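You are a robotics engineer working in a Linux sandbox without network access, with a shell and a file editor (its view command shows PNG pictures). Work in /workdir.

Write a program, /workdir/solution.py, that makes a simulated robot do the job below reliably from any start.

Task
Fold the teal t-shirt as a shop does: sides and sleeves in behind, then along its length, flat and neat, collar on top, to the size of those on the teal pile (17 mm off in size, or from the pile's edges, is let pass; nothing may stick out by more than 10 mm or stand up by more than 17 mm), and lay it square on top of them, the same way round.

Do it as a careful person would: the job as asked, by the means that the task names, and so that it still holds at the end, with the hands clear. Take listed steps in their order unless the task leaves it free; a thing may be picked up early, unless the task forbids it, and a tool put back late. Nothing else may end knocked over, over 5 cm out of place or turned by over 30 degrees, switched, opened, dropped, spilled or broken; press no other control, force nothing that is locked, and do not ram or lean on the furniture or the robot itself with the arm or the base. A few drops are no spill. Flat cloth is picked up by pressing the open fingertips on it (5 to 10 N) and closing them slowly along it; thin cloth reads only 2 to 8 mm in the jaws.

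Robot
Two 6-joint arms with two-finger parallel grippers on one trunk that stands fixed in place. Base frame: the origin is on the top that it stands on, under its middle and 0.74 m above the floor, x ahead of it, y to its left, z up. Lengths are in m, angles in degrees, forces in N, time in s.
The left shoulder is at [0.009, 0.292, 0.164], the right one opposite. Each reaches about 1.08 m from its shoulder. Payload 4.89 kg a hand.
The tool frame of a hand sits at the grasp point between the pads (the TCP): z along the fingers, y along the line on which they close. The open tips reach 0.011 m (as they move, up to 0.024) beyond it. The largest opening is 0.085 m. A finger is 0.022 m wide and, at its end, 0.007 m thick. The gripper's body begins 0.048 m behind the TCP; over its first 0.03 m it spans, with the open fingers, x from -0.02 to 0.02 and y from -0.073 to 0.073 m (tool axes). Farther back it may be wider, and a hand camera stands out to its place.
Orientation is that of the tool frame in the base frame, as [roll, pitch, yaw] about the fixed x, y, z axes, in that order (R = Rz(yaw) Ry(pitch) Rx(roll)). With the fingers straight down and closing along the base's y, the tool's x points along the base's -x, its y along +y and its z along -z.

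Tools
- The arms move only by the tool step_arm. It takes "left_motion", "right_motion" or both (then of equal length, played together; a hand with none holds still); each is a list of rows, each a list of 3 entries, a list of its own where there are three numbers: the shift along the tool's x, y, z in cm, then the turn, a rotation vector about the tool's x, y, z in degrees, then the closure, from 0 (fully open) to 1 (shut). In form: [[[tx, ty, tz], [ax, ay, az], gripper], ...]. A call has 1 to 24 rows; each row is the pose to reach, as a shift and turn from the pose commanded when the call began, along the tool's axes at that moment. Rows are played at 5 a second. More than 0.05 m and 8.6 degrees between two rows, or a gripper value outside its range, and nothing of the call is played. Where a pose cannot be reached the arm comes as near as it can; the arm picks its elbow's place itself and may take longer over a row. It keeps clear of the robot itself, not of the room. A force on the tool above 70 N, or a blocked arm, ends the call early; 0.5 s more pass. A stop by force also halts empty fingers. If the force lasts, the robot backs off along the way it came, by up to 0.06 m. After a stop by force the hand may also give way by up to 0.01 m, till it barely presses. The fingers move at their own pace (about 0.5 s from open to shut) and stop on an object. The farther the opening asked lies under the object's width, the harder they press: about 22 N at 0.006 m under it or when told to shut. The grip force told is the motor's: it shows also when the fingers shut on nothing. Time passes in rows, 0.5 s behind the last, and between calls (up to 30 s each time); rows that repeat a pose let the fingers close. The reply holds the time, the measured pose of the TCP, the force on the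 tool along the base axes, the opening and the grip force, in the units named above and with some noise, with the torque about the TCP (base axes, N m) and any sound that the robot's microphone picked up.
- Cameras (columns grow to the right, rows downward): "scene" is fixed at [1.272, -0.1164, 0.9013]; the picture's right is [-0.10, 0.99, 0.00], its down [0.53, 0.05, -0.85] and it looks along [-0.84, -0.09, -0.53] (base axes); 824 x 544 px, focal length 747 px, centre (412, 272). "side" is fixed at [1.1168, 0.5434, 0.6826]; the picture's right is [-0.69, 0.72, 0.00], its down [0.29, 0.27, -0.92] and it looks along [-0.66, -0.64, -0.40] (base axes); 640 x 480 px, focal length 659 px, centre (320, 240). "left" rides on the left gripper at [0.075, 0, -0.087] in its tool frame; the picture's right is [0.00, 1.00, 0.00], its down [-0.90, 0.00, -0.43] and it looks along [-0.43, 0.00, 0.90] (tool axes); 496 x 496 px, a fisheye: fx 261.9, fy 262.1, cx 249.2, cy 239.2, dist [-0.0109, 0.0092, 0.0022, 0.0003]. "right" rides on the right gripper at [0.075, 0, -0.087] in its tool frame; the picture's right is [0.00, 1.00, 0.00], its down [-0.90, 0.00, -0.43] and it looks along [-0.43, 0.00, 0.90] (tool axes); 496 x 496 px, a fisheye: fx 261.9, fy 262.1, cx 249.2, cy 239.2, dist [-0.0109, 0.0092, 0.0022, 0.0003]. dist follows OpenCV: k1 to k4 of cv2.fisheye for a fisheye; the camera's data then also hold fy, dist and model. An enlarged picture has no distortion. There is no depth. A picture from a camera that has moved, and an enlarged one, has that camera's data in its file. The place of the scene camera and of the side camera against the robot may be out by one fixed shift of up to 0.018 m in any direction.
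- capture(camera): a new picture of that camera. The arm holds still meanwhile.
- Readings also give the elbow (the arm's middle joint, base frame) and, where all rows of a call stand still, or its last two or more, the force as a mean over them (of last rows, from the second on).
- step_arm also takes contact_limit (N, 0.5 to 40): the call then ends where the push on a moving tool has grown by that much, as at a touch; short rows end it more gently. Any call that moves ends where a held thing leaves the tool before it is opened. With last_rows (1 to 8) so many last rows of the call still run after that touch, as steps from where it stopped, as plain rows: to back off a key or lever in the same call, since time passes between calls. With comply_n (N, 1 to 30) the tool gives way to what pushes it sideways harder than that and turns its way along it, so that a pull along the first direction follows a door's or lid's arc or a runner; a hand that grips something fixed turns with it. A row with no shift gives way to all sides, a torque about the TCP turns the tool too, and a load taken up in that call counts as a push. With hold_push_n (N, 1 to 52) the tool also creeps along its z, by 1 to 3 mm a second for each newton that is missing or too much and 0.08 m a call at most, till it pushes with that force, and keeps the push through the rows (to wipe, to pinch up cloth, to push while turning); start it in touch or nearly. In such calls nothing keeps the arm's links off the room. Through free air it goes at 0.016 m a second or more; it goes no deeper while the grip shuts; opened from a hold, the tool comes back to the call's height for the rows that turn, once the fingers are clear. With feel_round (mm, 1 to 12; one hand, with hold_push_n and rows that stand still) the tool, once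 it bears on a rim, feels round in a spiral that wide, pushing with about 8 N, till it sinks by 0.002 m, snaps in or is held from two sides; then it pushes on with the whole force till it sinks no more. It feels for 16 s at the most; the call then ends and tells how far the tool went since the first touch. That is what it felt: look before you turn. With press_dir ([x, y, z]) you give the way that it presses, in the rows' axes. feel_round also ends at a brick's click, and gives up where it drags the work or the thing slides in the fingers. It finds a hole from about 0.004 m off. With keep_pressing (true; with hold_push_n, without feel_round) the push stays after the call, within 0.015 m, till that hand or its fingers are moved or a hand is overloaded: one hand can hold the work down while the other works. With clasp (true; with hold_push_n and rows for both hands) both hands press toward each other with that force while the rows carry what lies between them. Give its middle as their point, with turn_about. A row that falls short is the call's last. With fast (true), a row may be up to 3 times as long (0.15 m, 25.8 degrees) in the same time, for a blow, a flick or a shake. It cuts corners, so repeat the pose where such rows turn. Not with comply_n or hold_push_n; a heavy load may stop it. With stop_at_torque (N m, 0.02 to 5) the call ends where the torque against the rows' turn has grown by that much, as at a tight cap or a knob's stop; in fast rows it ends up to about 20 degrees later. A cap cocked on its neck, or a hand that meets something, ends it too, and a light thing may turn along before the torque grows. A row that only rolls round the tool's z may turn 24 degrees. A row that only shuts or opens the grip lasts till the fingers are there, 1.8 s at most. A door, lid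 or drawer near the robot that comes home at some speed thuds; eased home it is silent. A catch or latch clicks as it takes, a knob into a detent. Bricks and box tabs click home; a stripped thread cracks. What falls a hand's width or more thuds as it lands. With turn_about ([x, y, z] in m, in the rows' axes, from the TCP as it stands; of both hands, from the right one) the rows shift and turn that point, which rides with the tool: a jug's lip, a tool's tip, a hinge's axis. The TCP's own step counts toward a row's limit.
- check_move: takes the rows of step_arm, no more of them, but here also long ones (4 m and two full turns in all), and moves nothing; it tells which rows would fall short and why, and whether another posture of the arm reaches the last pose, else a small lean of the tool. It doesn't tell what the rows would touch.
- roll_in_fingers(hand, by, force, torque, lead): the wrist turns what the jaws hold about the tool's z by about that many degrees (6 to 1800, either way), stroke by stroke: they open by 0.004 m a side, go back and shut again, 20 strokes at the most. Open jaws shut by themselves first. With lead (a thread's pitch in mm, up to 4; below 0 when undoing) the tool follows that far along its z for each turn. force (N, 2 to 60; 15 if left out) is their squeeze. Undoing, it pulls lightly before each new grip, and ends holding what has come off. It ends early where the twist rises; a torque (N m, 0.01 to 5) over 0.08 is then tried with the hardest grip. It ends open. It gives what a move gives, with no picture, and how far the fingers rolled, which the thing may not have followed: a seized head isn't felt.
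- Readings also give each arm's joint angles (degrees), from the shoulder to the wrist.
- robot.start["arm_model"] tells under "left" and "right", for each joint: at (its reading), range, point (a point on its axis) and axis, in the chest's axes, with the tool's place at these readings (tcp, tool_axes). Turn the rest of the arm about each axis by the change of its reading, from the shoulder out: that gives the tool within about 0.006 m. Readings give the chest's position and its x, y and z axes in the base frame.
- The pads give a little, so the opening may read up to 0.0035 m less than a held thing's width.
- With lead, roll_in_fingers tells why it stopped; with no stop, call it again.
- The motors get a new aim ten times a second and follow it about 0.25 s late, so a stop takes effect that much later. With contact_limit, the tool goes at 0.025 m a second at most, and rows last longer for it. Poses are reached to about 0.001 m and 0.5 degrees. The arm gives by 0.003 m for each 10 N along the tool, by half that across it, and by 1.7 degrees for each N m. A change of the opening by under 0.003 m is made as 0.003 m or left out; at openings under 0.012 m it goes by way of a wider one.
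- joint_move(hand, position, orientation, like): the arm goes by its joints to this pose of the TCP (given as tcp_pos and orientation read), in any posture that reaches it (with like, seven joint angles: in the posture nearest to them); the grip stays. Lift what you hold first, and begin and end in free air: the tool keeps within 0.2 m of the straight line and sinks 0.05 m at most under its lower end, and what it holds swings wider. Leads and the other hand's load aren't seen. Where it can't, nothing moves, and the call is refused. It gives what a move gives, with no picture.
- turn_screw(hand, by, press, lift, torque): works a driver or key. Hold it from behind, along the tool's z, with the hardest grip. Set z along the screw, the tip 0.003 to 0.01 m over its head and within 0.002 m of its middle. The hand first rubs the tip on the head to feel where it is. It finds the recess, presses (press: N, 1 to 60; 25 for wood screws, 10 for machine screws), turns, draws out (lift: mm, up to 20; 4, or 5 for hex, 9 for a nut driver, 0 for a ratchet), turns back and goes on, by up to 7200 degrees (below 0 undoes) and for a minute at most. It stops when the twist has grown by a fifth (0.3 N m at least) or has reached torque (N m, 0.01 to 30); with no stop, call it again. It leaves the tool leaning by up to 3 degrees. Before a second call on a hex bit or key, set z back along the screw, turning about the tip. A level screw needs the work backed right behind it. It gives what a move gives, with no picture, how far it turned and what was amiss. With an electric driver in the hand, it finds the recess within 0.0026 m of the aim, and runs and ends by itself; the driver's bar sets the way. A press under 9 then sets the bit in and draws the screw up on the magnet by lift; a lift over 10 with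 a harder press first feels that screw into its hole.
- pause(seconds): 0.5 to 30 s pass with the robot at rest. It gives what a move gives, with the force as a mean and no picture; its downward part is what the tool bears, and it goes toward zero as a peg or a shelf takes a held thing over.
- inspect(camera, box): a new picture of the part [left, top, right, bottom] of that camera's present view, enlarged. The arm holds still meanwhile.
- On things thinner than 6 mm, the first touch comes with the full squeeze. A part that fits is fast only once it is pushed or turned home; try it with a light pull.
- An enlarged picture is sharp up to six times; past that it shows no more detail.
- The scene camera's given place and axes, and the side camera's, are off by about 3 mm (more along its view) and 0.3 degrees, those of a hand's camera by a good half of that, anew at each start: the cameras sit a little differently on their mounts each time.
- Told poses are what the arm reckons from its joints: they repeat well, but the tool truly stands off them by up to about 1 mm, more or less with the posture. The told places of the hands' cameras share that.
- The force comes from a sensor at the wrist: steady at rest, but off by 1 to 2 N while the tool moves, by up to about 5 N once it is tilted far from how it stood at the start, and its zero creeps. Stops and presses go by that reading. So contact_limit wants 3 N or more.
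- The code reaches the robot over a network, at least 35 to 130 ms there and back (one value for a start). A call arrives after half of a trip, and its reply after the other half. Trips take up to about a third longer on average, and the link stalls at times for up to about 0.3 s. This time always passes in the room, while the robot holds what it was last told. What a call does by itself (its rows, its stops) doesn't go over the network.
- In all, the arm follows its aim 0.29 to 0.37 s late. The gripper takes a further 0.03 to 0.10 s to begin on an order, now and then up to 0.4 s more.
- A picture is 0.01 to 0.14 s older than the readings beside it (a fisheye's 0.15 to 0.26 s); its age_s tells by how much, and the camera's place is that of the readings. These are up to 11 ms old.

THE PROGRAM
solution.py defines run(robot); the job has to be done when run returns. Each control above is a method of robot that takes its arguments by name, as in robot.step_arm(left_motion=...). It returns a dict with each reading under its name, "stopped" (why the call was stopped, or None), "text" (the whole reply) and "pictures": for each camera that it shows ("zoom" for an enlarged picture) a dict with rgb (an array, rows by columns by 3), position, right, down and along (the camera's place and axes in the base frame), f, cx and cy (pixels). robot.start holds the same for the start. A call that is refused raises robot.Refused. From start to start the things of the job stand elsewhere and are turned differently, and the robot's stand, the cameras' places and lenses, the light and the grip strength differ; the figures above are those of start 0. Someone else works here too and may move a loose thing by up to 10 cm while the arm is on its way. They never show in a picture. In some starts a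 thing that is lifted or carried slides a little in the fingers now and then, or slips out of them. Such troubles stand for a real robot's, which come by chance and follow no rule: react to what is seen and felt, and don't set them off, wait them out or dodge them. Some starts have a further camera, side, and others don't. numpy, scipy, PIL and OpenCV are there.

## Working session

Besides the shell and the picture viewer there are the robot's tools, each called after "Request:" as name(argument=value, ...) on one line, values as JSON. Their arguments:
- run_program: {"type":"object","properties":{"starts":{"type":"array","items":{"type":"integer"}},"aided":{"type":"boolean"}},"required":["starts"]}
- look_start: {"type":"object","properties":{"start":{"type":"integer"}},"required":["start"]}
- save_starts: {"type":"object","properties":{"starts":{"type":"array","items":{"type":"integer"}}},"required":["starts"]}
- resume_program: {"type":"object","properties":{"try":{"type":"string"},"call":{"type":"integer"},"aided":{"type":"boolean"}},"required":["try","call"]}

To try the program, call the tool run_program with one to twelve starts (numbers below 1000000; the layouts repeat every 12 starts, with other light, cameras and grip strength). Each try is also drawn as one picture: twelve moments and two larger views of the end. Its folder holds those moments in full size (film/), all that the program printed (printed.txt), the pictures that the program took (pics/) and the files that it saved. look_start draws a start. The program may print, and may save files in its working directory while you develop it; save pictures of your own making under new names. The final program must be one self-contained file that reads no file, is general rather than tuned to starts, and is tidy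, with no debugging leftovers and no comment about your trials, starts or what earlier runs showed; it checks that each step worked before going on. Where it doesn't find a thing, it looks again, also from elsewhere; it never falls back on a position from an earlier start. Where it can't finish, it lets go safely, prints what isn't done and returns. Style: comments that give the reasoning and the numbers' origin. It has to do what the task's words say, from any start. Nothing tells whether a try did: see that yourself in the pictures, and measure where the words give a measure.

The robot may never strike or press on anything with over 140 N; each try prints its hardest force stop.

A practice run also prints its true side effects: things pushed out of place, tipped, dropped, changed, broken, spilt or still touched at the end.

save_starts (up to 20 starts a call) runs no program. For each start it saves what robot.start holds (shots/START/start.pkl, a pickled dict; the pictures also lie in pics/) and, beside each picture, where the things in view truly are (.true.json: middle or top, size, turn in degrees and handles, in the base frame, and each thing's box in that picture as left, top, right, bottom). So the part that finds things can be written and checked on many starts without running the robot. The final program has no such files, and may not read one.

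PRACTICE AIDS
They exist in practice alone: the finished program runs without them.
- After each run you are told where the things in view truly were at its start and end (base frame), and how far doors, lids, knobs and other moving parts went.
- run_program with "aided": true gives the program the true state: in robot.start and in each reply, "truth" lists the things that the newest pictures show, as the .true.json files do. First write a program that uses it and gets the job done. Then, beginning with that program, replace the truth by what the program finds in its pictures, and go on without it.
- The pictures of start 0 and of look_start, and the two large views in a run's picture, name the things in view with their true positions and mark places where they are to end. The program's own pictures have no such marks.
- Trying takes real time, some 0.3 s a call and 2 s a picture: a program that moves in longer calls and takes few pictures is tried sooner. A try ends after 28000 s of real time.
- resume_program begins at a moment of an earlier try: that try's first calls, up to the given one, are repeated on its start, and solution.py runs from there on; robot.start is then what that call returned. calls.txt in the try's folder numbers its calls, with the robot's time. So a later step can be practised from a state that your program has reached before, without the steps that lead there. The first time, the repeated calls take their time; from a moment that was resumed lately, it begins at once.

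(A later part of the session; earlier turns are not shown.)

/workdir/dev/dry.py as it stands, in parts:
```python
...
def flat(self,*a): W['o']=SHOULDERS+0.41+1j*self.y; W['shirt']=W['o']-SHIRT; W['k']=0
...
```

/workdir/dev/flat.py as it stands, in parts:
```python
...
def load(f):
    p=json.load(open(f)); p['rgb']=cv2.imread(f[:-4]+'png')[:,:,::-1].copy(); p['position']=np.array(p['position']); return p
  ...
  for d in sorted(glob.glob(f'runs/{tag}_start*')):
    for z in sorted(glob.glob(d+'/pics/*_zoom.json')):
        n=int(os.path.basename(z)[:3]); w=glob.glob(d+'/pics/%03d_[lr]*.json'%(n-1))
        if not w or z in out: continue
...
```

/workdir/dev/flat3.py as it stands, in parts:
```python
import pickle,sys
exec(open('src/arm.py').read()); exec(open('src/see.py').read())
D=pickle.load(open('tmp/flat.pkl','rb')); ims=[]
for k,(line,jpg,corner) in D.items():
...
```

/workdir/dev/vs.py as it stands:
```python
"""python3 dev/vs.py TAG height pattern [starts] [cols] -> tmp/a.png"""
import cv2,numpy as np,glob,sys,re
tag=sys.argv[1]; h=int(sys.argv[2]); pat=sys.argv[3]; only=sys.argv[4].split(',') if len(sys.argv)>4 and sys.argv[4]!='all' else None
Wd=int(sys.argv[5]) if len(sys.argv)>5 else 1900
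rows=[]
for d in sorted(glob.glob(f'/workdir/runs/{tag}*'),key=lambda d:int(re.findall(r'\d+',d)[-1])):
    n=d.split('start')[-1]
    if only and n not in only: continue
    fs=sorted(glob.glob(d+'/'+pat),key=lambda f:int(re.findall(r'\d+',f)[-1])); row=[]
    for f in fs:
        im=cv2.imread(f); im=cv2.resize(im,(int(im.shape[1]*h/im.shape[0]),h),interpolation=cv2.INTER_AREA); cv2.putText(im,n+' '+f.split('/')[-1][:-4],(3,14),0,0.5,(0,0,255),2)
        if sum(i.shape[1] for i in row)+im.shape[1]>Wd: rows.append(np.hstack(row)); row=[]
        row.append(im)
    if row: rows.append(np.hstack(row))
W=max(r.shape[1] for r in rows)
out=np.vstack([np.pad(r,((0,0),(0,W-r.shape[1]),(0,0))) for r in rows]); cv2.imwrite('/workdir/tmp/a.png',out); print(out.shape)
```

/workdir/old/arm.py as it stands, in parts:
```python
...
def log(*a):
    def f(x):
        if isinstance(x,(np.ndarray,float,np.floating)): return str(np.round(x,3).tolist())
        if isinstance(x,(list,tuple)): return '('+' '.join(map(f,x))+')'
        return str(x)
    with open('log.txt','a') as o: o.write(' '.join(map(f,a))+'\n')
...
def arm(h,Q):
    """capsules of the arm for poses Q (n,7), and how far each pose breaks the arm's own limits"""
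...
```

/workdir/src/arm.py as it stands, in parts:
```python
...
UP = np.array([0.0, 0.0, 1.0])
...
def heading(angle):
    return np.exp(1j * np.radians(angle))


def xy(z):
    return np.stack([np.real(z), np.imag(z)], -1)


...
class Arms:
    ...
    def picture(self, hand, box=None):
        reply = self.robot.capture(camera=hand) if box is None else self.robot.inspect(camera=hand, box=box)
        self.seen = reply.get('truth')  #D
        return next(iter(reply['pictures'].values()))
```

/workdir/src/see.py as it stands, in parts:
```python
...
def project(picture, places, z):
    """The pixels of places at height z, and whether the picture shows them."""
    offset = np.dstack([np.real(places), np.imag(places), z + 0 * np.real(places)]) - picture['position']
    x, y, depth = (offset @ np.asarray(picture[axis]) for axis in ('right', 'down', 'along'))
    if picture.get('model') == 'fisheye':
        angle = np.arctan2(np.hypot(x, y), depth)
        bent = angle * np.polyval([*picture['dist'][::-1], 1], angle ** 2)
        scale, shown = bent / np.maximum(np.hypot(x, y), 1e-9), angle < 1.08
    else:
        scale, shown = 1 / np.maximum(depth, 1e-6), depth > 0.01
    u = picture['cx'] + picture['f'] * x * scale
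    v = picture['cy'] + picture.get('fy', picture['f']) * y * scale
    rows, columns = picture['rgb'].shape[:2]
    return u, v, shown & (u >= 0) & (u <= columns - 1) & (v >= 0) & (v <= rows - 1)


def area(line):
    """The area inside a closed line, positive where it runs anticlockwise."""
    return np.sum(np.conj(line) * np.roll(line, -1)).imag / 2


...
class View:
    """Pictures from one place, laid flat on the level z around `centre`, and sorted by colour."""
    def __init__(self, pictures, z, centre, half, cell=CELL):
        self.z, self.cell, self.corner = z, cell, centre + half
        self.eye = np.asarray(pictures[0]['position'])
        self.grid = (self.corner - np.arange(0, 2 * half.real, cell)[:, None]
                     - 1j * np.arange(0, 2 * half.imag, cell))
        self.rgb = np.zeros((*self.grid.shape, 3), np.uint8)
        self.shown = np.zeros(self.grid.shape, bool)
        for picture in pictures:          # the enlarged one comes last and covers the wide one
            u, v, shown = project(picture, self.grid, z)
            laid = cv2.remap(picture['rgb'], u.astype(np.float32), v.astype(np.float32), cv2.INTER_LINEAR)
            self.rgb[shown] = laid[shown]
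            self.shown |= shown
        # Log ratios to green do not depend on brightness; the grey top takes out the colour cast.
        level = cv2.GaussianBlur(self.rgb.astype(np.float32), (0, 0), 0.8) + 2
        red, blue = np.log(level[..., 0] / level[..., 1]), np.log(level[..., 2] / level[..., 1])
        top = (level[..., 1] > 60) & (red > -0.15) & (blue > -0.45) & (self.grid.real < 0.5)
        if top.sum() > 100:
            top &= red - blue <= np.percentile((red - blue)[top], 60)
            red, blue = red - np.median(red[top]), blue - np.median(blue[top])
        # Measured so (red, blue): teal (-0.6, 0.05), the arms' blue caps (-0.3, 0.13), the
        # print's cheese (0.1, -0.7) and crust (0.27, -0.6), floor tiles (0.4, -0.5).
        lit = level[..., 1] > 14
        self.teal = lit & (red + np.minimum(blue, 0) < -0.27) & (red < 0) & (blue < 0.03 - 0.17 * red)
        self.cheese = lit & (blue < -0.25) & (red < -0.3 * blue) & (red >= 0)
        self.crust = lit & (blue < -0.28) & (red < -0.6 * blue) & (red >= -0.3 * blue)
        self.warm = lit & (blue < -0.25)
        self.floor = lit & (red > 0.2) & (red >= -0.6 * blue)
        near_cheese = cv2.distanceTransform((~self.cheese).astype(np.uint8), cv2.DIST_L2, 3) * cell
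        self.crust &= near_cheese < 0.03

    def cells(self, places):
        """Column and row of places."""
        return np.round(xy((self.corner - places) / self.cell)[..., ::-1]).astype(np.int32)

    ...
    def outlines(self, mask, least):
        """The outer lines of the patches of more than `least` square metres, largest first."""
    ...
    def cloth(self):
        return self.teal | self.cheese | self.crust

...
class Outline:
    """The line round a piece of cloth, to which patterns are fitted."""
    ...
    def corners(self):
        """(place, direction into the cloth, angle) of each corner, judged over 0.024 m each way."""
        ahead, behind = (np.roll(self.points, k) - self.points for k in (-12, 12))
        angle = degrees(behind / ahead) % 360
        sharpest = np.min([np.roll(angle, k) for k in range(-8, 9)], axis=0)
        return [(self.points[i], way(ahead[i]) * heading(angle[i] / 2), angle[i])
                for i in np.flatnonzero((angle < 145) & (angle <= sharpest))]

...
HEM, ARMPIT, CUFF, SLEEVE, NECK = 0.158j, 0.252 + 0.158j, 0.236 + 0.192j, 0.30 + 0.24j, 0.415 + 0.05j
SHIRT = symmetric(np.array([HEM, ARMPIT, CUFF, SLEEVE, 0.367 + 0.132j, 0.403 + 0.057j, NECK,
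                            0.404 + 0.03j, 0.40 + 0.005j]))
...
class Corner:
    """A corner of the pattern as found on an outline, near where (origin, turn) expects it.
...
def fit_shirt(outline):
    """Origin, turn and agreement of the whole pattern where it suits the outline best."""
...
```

View /workdir/tmp/a.png

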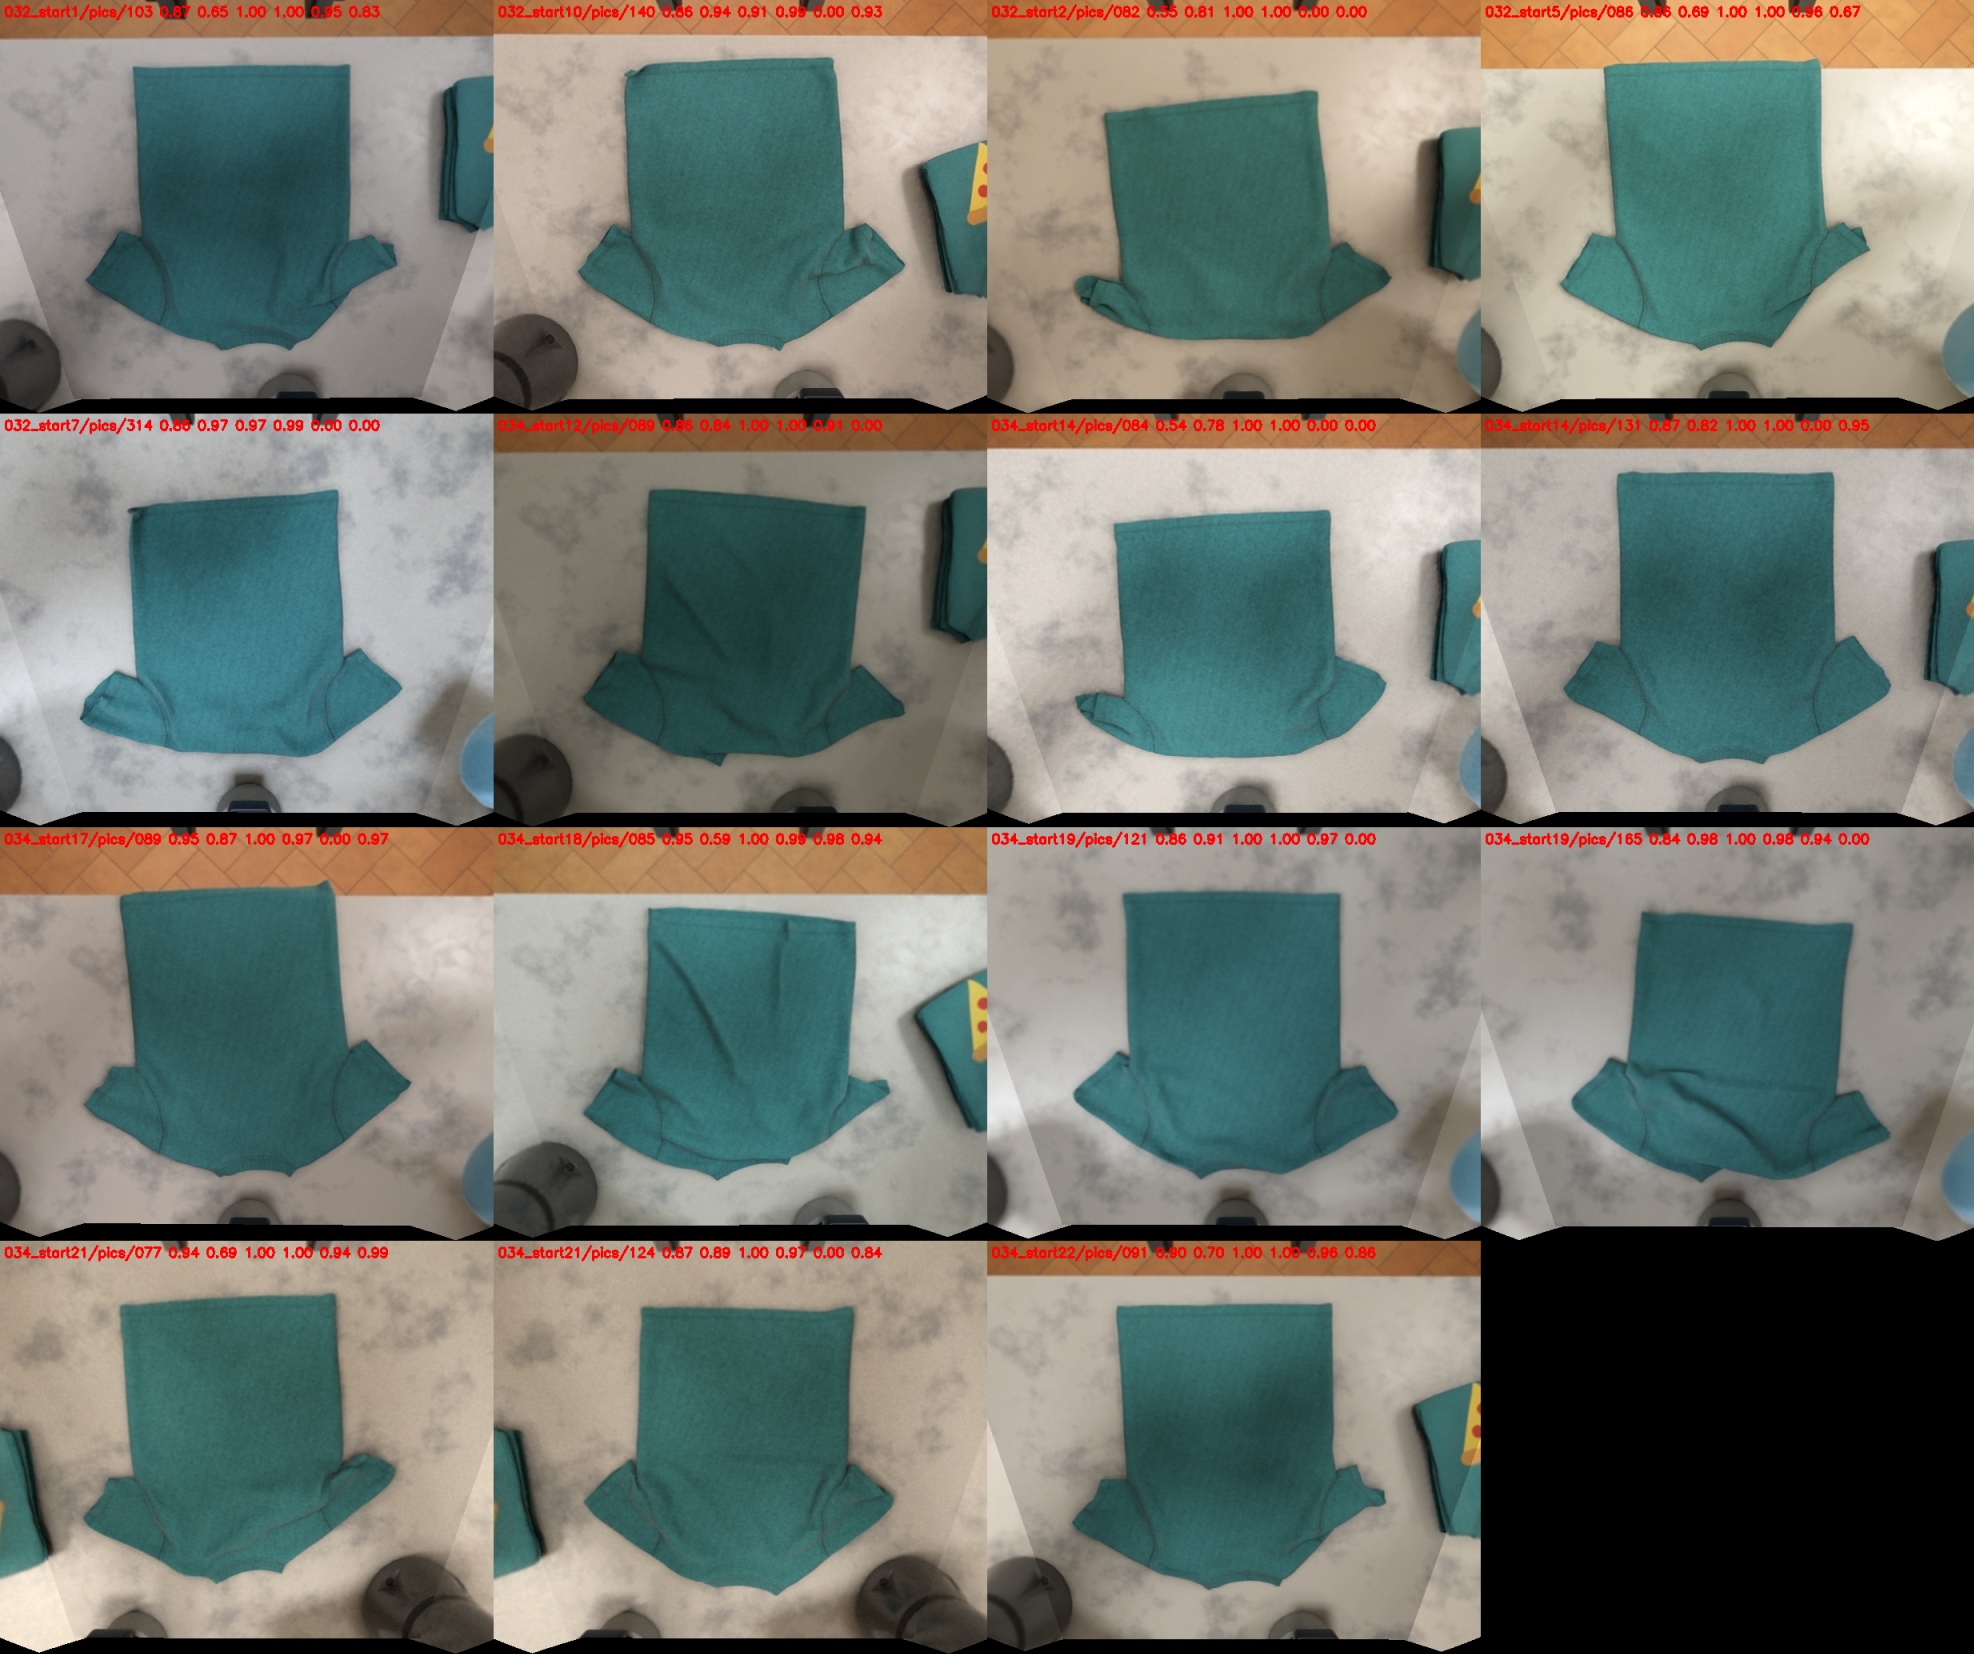

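```bash
cd /workdir && cat > dev/flat2.py <<'EOF'
import pickle,sys
exec(open('src/arm.py').read()); exec(open('src/see.py').read().replace('angle < 145','angle < LIM'))
D=pickle.load(open('tmp/flat.pkl','rb'))
for k,(line,jpg,corner) in D.items():
    O=Outline(line); o,t,f=fit_shirt(O); out=[]
    for LIM in (145,150,155):
        S=[Corner(O,c,o,t,0.06) for p in (SLEEVE,HEM,NECK) for c in (np.conj(p),p)]
        out.append(' '.join('%.2f'%c.score for c in S[4:]))
    ok=S[4].place is not None and S[5].place is not None
    print(k[5:-10],'%.2f'%f,'%.2f'%(area(line)/area(SHIRT)),' '.join('%.2f'%c.score for c in S[:4]),'|',' | '.join(out),'L %.3f gap %.3f'%(abs(S[4].place+S[5].place-S[2].place-S[3].place)/2,abs(S[4].place-S[5].place)) if ok else '')
EOF
python3 dev/flat2.py
```

```text
032_start0/pics/090 0.88 1.08 0.86 0.87 1.00 1.00 | 0.89 0.91 | 0.89 0.91 | 0.89 0.91 L 0.432 gap 0.090
032_start1/pics/103 0.92 1.02 0.87 0.65 1.00 1.00 | 0.95 0.83 | 0.95 0.83 | 0.95 0.83 L 0.424 gap 0.100
032_start1/pics/148 0.88 1.07 0.86 0.85 1.00 0.99 | 0.98 0.99 | 0.98 0.99 | 0.98 0.99 L 0.433 gap 0.102
032_start10/pics/140 0.89 1.07 0.86 0.94 0.91 0.99 | 0.00 0.93 | 0.00 0.93 | 0.87 0.93 L 0.423 gap 0.091
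032_start10/pics/185 0.91 1.05 0.87 0.87 0.92 0.98 | 0.95 0.98 | 0.95 0.98 | 0.95 0.98 L 0.426 gap 0.099
032_start11/pics/099 0.85 1.08 0.85 0.86 1.00 1.00 | 0.96 0.97 | 0.96 0.97 | 0.96 0.97 L 0.433 gap 0.095
032_start2/pics/082 0.75 0.90 0.55 0.81 1.00 1.00 | 0.00 0.00 | 0.00 0.00 | 0.00 0.00 
032_start2/pics/128 0.92 1.05 0.84 0.84 1.00 1.00 | 0.96 0.98 | 0.96 0.98 | 0.96 0.98 L 0.424 gap 0.102
032_start3/pics/086 0.96 1.04 0.91 0.92 1.00 0.99 | 0.95 0.96 | 0.95 0.96 | 0.95 0.96 L 0.425 gap 0.107
032_start4/pics/116 0.92 1.05 0.88 0.92 1.00 1.00 | 0.98 0.96 | 0.98 0.96 | 0.98 0.96 L 0.426 gap 0.103
032_start5/pics/086 0.84 1.02 0.86 0.69 1.00 1.00 | 0.96 0.67 | 0.96 0.67 | 0.96 0.67 L 0.426 gap 0.104
032_start5/pics/133 0.96 1.05 0.87 0.86 0.99 0.93 | 0.96 0.99 | 0.96 0.99 | 0.96 0.99 L 0.431 gap 0.100
032_start6/pics/088 0.92 1.03 0.83 0.97 1.00 0.95 | 0.97 0.94 | 0.97 0.94 | 0.97 0.94 L 0.415 gap 0.107
032_start7/pics/067 0.93 1.04 0.86 0.93 1.00 1.00 | 0.96 0.97 | 0.96 0.97 | 0.96 0.97 L 0.424 gap 0.098
032_start7/pics/314 0.88 0.97 0.86 0.97 0.97 0.99 | 0.00 0.00 | 0.00 0.00 | 0.00 0.00 
032_start8/pics/087 0.92 1.06 0.85 0.93 1.00 1.00 | 0.93 0.93 | 0.93 0.93 | 0.93 0.93 L 0.428 gap 0.090
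032_start9/pics/070 0.89 1.08 0.86 0.86 1.00 1.00 | 0.95 0.95 | 0.95 0.95 | 0.95 0.95 L 0.430 gap 0.096
034_start12/pics/089 0.90 0.99 0.86 0.84 1.00 1.00 | 0.91 0.00 | 0.91 0.00 | 0.91 0.00 
034_start12/pics/136 0.86 1.07 0.94 0.86 1.00 0.98 | 0.99 0.99 | 0.99 0.99 | 0.99 0.99 L 0.435 gap 0.102
034_start13/pics/195 0.93 1.05 0.93 0.85 1.00 1.00 | 0.98 0.94 | 0.98 0.94 | 0.98 0.94 L 0.433 gap 0.106
034_start14/pics/084 0.76 0.91 0.54 0.78 1.00 1.00 | 0.00 0.00 | 0.00 0.00 | 0.00 0.00 
034_start14/pics/131 0.84 1.09 0.87 0.82 1.00 1.00 | 0.00 0.95 | 0.94 0.95 | 0.94 0.95 L 0.432 gap 0.094
034_start14/pics/174 0.83 1.09 0.86 0.86 1.00 0.99 | 0.96 0.96 | 0.96 0.96 | 0.96 0.96 L 0.433 gap 0.094
034_start15/pics/088 0.89 1.03 0.94 0.92 1.00 1.00 | 0.99 0.91 | 0.99 0.91 | 0.99 0.91 L 0.426 gap 0.099
034_start16/pics/131 0.83 1.09 0.87 0.88 0.99 1.00 | 0.99 0.98 | 0.99 0.98 | 0.99 0.98 L 0.435 gap 0.107
034_start17/pics/089 0.89 1.06 0.95 0.87 1.00 0.97 | 0.00 0.97 | 0.93 0.97 | 0.93 0.97 L 0.429 gap 0.104
034_start17/pics/135 0.96 1.03 0.93 0.85 1.00 0.99 | 0.93 0.98 | 0.93 0.98 | 0.93 0.98 L 0.423 gap 0.095
034_start18/pics/085 0.78 0.92 0.95 0.59 1.00 0.99 | 0.98 0.94 | 0.98 0.94 | 0.98 0.94 L 0.382 gap 0.104
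034_start18/pics/131 0.88 1.07 0.87 0.85 0.99 0.99 | 0.98 0.98 | 0.98 0.98 | 0.98 0.98 L 0.431 gap 0.103
034_start19/pics/121 0.88 1.06 0.86 0.91 1.00 1.00 | 0.97 0.00 | 0.97 0.00 | 0.97 0.91 L 0.421 gap 0.125
034_start19/pics/165 0.92 0.97 0.84 0.98 1.00 0.98 | 0.94 0.00 | 0.94 0.00 | 0.94 0.00 
034_start19/pics/209 0.90 1.05 0.84 0.91 0.99 1.00 | 0.95 0.97 | 0.95 0.97 | 0.95 0.97 L 0.433 gap 0.098
034_start20/pics/093 0.94 1.03 0.91 0.87 0.98 1.00 | 0.92 0.99 | 0.92 0.99 | 0.92 0.99 L 0.423 gap 0.105
034_start21/pics/077 0.94 1.01 0.94 0.69 1.00 1.00 | 0.94 0.99 | 0.94 0.99 | 0.94 0.99 L 0.414 gap 0.096
034_start21/pics/124 0.93 1.01 0.87 0.89 1.00 0.97 | 0.00 0.84 | 0.00 0.84 | 0.00 0.84 
034_start21/pics/175 0.86 1.07 0.86 0.86 0.99 0.99 | 0.98 0.98 | 0.98 0.98 | 0.98 0.98 L 0.432 gap 0.099
034_start22/pics/091 0.92 1.01 0.90 0.70 1.00 1.00 | 0.96 0.86 | 0.96 0.86 | 0.96 0.86 L 0.421 gap 0.104
034_start22/pics/139 0.94 1.02 0.72 0.87 1.00 0.99 | 0.98 0.99 | 0.98 0.99 | 0.98 0.99 L 0.426 gap 0.101
034_start23/pics/234 0.86 1.04 0.82 0.83 1.00 1.00 | 0.95 0.98 | 0.95 0.98 | 0.95 0.98 L 0.428 gap 0.100
```

```bash
cd /workdir && grep -n "" runs/034_start22/log.txt | tail -32 | cut -c1-250; tail -22 runs/034_start22/calls.txt | cut -c1-200; python3 dev/vs.py 034 500 '*22' all 2000 2>&1 | tail -3; ls runs/034_start22
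```

```text
187:  step 1 t 283.7 real 1330  err 0.001 (l (0.419 0.499 0.324) [-0.1, -0.3, 0.3] 0.0399) top (0.026)
188:  step 8 t 286.4 real 1332  err 0.001 (r (0.286 -0.274 0.060) [-0.4, -0.6, -0.4] 0.0852) top (0.026)
189:  step 1 t 287.3 real 1332  err 0.001 (r (0.286 -0.274 0.056) [-0.7, -0.9, -0.3] 0.0852) top (0.026)
190:  step 1 t 288.1 real 1333  err 0.001 (r (0.286 -0.274 0.052) [-0.7, -1.5, -0.7] 0.0852) top (0.026)
191:  step 1 t 289.0 real 1335  err 0.002 (r (0.286 -0.274 0.050) [-2.3, -0.9, 4.7] 0.0852) top (0.026)
192:  step 1 t 289.8 real 1337  err 0.003 (r (0.286 -0.274 0.049) [-2.8, -0.5, 7.8] 0.0855) top (0.026)
193:  step 16 t 293.8 real 1344  err 0.003 (r (0.364 -0.109 0.048) [0.1, -3.1, 7.9] 0.0855) top (0.026)
194:  step 2 t 294.8 real 1345  err 0.001 (r (0.363 -0.108 0.125) [0.0, -0.3, -1.5] 0.0852) top (0.026)
195:  step 9 t 297.3 real 1347  err 0.001 (r (0.441 -0.113 0.324) [-0.5, -0.7, -0.9] 0.0399) top (0.026)
196:pile 0.361-0.114j -86.8 (((0.362 -0.113 0.031) -87.0) ((0.368 -0.124 0.010) 270.0))
197:  step 12 t 301.4 real 1353  err 0.001 (l (0.441 0.262 0.405) [0.0, 0.6, 0.0] 0.0399) (r (0.420 -0.500 0.324) [-0.1, -0.1, -0.6] 0.0399) top (0.026)
198:TRUTH view 13 t 301.4 ((0.384 0.048 0.017) (0.345 0.053 0.012) (0.421 0.350 0.025) (0.338 0.334 0.011)) (0.351 0.460 0.002) top 0.026 open 0.510 rect (0.410 0.161)
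199:EDGES strip 0.362+0.052j 90.1 sides -87/86 -88/90 -88/91 -88/91 -90/89 -92/89 -91/90 -94/90 -86/88 -85/85 ends -7/402 -5/414 -3/408 -8/417 -13/405
200:fit 0.823 0.969 0.014
201:  step 24 t 307.4 real 1359  err 0.001 (l (0.432 0.053 0.068) [-0.1, 0.0, 0.8] 0.0312) (r (0.290 0.047 0.068) [-0.1, 0.0, -1.0] 0.0312) top (0.026)
202:  step 1 t 308.3 real 1361  err 0.001 (l (0.432 0.052 0.042) [0.0, -0.2, 0.8] 0.0312) (r (0.291 0.046 0.042) [0.2, -0.8, -0.2] 0.0312) top (0.026)
203:  step 1 t 309.1 real 1366  err 0.001 (l (0.432 0.052 0.028) [-0.1, -0.1, 1.7] 0.0312) (r (0.291 0.046 0.028) [0.3, -0.2, 0.6] 0.0312) top (0.026)
204:  step 1 t 310.0 real 1370  err 0.002 (l (0.432 0.052 0.027) [-0.9, -0.3, 6.2] 0.0312) (r (0.291 0.046 0.027) [-0.2, -1.0, 4.7] 0.0312) top (0.026)
205:  step 5 t 311.6 real 1382  err 0.003 (l (0.432 0.067 0.028) [0.9, -2.3, 8.5] 0.0033) (r (0.291 0.061 0.028) [1.0, -2.8, 6.4] 0.0033) top (0.026)
206:pinched ((left 0.003 7.700) (right 0.003 6.600))
207:  step 11 t 314.5 real 1402  err 0.001 (l (0.428 -0.046 0.241) [0.0, 0.3, 0.0] 0.0033) (r (0.286 -0.054 0.241) [0.1, -0.1, -1.3] 0.0033) top (0.237)
208:  step 11 t 317.4 real 1420  err 0.001 (l (0.435 -0.175 0.074) [0.3, 0.6, 0.7] 0.0033) (r (0.293 -0.181 0.075) [0.6, -0.3, 0.0] 0.0033) top (0.070)
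209:  step 4 t 319.6 real 1440  err 0.001 (l (0.437 -0.202 0.135) [0.0, 0.2, 0.0] 0.0213) (r (0.295 -0.209 0.134) [0.1, 0.1, -1.2] 0.0213) top (0.125)
210:  step 24 t 325.9 real 1463  err 0.001 (l (0.431 0.046 0.379) [-0.1, -0.1, -0.2] 0.0405) (r (0.411 -0.481 0.313) [-0.5, -0.3, -0.8] 0.0405) top (0.068)
211:  step 3 t 328.0 real 1465  err 0.001 (l (0.429 0.085 0.405) [0.0, 0.0, 0.3] 0.0405) (r (0.419 -0.501 0.324) [-0.1, -0.4, -0.6] 0.0405) top (0.068)
212:TRUTH view 14 t 328.0 ((0.372 -0.229 0.056) (0.333 -0.231 0.061) (0.391 0.062 0.026) (0.310 0.039 0.011)) (0.313 0.166 0.002) top 0.068 open 0.480 rect (0.399 0.161)
213:pile 0.361-0.114j -86.8 (((0.361 -0.122 0.031) -85.0))
214:EDGES foot 0.368-0.232j 96.9 sides -91/94 -93/91 -88/86 -87/82 ends 243/393 245/410 248/400 251/410 254/395
215:beyond 0.181 0.994 -0.182-0.019j 3.671
216:TROUBLE the hem half does not lie right on the pile
217:TRUTH shot 16 top 0.068
218:END the hem half does not lie right on the pile 328.0
157 293.8 s step_arm
158 294.8 s step_arm
159 297.3 s step_arm
160 297.3 s capture
161 297.4 s inspect
162 301.4 s step_arm
163 301.5 s capture
164 301.6 s inspect
165 307.4 s step_arm
166 308.3 s step_arm
167 309.1 s step_arm
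168 310.0 s step_arm
169 311.6 s step_arm
170 314.5 s step_arm
171 317.4 s step_arm
172 319.6 s step_arm
173 325.9 s step_arm
174 328.0 s step_arm
175 328.1 s capture
176 328.1 s inspect
177 328.3 s inspect
178 328.4 s inspect
  File "/workdir/dev/vs.py", line 15, in <module>
    W=max(r.shape[1] for r in rows)
ValueError: max() iterable argument is empty
calls.txt
film
film.png
log.txt
pics
printed.txt
s15.jpg
s16.jpg
solution.py
v01.jpg
v02.jpg
v03.jpg
v04.jpg
v05.jpg
v06.jpg
v07.jpg
v08.jpg
v09.jpg
v10.jpg
v11.jpg
v12.jpg
v13.jpg
v14.jpg
```

```bash
cd /workdir && for n in 12 13 15 16 17 18 20 21 23; do echo "== $n"; grep -E "^FINAL" runs/034_start$n/log.txt | tail -1 | cut -c1-260;  grep -E "^TRUTH view" runs/034_start$n/log.txt | tail -1 | sed 's/.*top/top/'; grep -E "^EDGES placed" runs/034_start$n/log.txt | tail -1 | cut -c1-200; done; cat runs/034_start20/printed.txt | tail -20 | cut -c1-900; ls shots/0; python3 -c "
import json,glob
f=glob.glob('shots/0/pics/*scene.true.json')+glob.glob('shots/0/*.true.json'); print(json.dumps(json.load(open(f[0])))[:2500])"
```

```text
== 12
FINAL top 0.074 corners (-0.108+0.091j -0.106-0.089j 0.104-0.080j 0.088+0.095j) own (0.074+0.028j 0.066-0.012j 0.021+0.020j -0.006-0.034j) pile moved -0.006+0.004j
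top 0.074 open 0.280 rect (0.180 0.211)
EDGES placed 0.496-0.302j -178.0 sides -88/89 -86/90 -86/91 -86/96 -84/99 ends 9/216 8/218 6/217 4/217 3/214
== 13
FINAL top 0.077 corners (-0.118+0.088j -0.107-0.089j 0.106-0.071j 0.120+0.064j) own (0.056+0.040j 0.060-0.014j -0.034+0.026j 0.010-0.057j) pile moved -0.002-0.001j
top 0.077 open 0.280 rect (0.177 0.214)
EDGES placed 0.496-0.302j -177.0 sides -89/87 -88/90 -90/92 -83/92 -81/92 ends 5/198 5/233 0/223 -2/224 -3/214
== 15
FINAL top 0.074 corners (-0.112-0.083j 0.106-0.074j 0.091+0.094j -0.110+0.098j) own (0.070+0.028j 0.062-0.021j -0.031+0.029j 0.028-0.046j) pile moved -0.001-0.002j
top 0.074 open 0.290 rect (0.219 0.168)
EDGES placed 0.478-0.474j 176.0 sides -82/99 -83/97 -85/97 -89/98 -84/100 ends 2/198 5/230 2/222 2/228 1/214
== 16
FINAL top 0.075 corners (-0.110-0.088j 0.110-0.081j 0.103+0.085j -0.112+0.095j) own (0.062+0.023j 0.063-0.024j 0.018-0.008j 0.022+0.009j) pile moved 0.004+0.002j
top 0.075 open 0.310 rect (0.220 0.167)
EDGES placed 0.142+0.640j -8.000 sides -90/94 -97/97 -99/98 -102/98 -96/99 ends 5/222 3/236 1/223 3/231 3/216
== 17
FINAL top 0.072 corners (-0.114-0.083j 0.090-0.076j 0.104+0.087j -0.103+0.104j) own (0.068+0.018j 0.074-0.027j -0.035+0.019j -0.001-0.024j) pile moved -0.001-0.000j
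top 0.072 open 0.290 rect (0.205 0.164)
EDGES placed 0.428-0.553j 171.0 sides -84/103 -88/100 -96/97 -94/95 -88/90 ends 1/203 0/216 1/216 5/230 9/221
== 18
FINAL top 0.073 corners (-0.103+0.085j -0.107-0.074j 0.122-0.063j 0.105+0.072j) own (0.072+0.032j 0.072-0.008j -0.016+0.056j 0.017-0.035j) pile moved -0.002-0.000j
top 0.073 open 0.260 rect (0.160 0.230)
EDGES placed 0.381-0.193j -152.0 sides -76/86 -82/87 -86/86 -84/86 -81/85 ends 16/196 6/230 8/216 9/219 11/211
== 20
FINAL top 0.075 corners (-0.110-0.089j 0.105-0.074j 0.094+0.089j -0.113+0.096j) own (0.064+0.021j 0.062-0.014j 0.013-0.004j -0.002-0.015j) pile moved -0.000+0.000j
top 0.075 open 0.290 rect (0.216 0.163)
EDGES placed 0.488-0.353j 169.0 sides -87/95 -88/95 -87/97 -83/96 -83/92 ends 5/200 5/232 2/224 3/231 4/214
== 21
FINAL top 0.071 corners (-0.115+0.078j -0.110-0.086j 0.110-0.084j 0.107+0.074j) own (0.074+0.035j 0.071-0.012j 0.018-0.001j 0.009-0.061j) pile moved 0.003-0.004j
top 0.071 open 0.280 rect (0.164 0.220)
EDGES placed 0.107+0.190j 16.0 sides -91/80 -89/85 -88/87 -87/88 -84/88 ends 5/221 3/234 1/216 0/230 1/200
== 23
FINAL top 0.076 corners (0.117+0.086j -0.103+0.092j -0.096-0.080j 0.114-0.064j) own (0.062+0.024j 0.074-0.006j 0.001+0.051j 0.039-0.031j) pile moved -0.000-0.000j
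top 0.076 open 0.270 rect (0.220 0.172)
EDGES placed 0.356-0.008j -87.0 sides -80/88 -80/87 -80/83 -81/84 -81/83 ends 13/199 8/240 8/227 11/239 11/224
pics
start.pkl
{"time_s": 0.0, "things": [{"name": "teal t-shirt", "centre": [0.191, -0.082, 0.032], "corners": [[0.291, -0.052, 0.011], [0.108, 0.011, 0.012], [0.08, -0.097, 0.006], [0.29, -0.152, 0.004]], "top_z": 0.108, "own_corners": [[0.268, -0.042, 0.002], [0.2, -0.083, 0.002], [0.115, -0.002, 0.001], [0.268, -0.136, 0.001]], "lies_open": 0.21, "neck": [0.097, -0.083, 0.002], "box": [443, 318, 545, 413]}, {"name": "folded teal t-shirt", "centre": [0.38, -0.281, 0.031], "size": [0.189, 0.229, 0.021], "yaw": 90.0, "tilt": 0, "foot_top_z": [0.021, 0.042], "box": [305, 380, 428, 481]}, {"name": "folded teal t-shirt", "centre": [0.37, -0.284, 0.01], "size": [0.189, 0.229, 0.021], "yaw": 87.0, "tilt": 0, "foot_top_z": [-0.002, 0.022], "box": [300, 407, 426, 488]}]}
```

```bash
cd /workdir && cat > dev/hh.py <<'EOF'
import glob,json,sys,os,re
exec(open('src/arm.py').read()); exec(open('src/see.py').read().replace("        lit = level","        self.red,self.blue=red,blue\n        lit = level"))
def load(f):
    p=json.load(open(f)); p['rgb']=cv2.imread(f[:-4]+'png')[:,:,::-1].copy(); p['position']=np.array(p['position']); return p
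ims=[]
for d in sorted(glob.glob(f'runs/{sys.argv[1]}_start*')):
    L=open(d+'/log.txt').read().split('\n'); H=[i for i,l in enumerate(L) if l.startswith('HEIGHT')]; Z=[]
    for z in sorted(glob.glob(d+'/pics/*_zoom.json')):
        n=int(os.path.basename(z)[:3]); w=glob.glob(d+'/pics/%03d_[lr]*.json'%(n-1))
        if w and json.load(open(w[0]))['position'][2]<0.12: Z.append([load(w[0]),load(z)])
    for i,P in zip(H,Z):
        w=[l for l in L[:i] if l.startswith('pile ')][-1].split(); middle,turn=complex(w[1]),heading(float(w[2]))
        frame = np.array([UP, [*xy(1j * turn), 0], [*xy(-turn), 0]])
        view = View([{**picture, 'position': frame @ (picture['position'] - np.r_[xy(middle), 0]),
                      **{axis: frame @ picture[axis] for axis in ('right', 'down', 'along')}} for picture in P],0.0, 0.03 + 0j, 0.1 + 0.15j, 0.0006)
        out=[]; im=np.ascontiguousarray(view.rgb[:,:,::-1])
        for t,col in ((None,0),(-0.2,0),(-0.15,(0,255,255)),(-0.1,(0,0,255))):
            m=view.cloth() if t is None else view.cloth()|((view.red<t)&(view.blue<0.03-0.17*view.red+0.03))
            line=view.outlines(m,0.005)[0]; out.append('%.4f'%line.real.max())
            if col: cv2.polylines(im,[view.cells(line)],True,col,1)
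        print(d[5:],L[i],*out); ims.append(im[:240])
while len(ims)%3: ims.append(0*ims[0])
cv2.imwrite('tmp/a.png',np.vstack([np.hstack(ims[i:i+3]) for i in range(0,len(ims),3)]))
EOF
python3 dev/hh.py 034
```

```text
034_start12 HEIGHT 0.070 (0.073) 0.0700 0.0712 0.0718 0.0724
034_start13 HEIGHT 0.074 (0.077) 0.0742 0.0754 0.0760 0.0760
034_start14 HEIGHT 0.072 (0.074) 0.0723 0.0748 0.0754 0.0754
034_start15 HEIGHT 0.069 (0.074) 0.0694 0.0718 0.0718 0.0724
034_start16 HEIGHT 0.071 (0.076) 0.0712 0.0724 0.0730 0.0736
034_start17 HEIGHT 0.072 (0.073) 0.0724 0.0730 0.0736 0.0742
034_start18 HEIGHT 0.069 (0.073) 0.0694 0.0712 0.0718 0.0724
034_start20 HEIGHT 0.074 (0.074) 0.0736 0.0736 0.0736 0.0736
034_start21 HEIGHT 0.066 (0.070) 0.0658 0.0670 0.0670 0.0676
034_start23 HEIGHT 0.070 (0.076) 0.0700 0.0742 0.0748 0.0754
```

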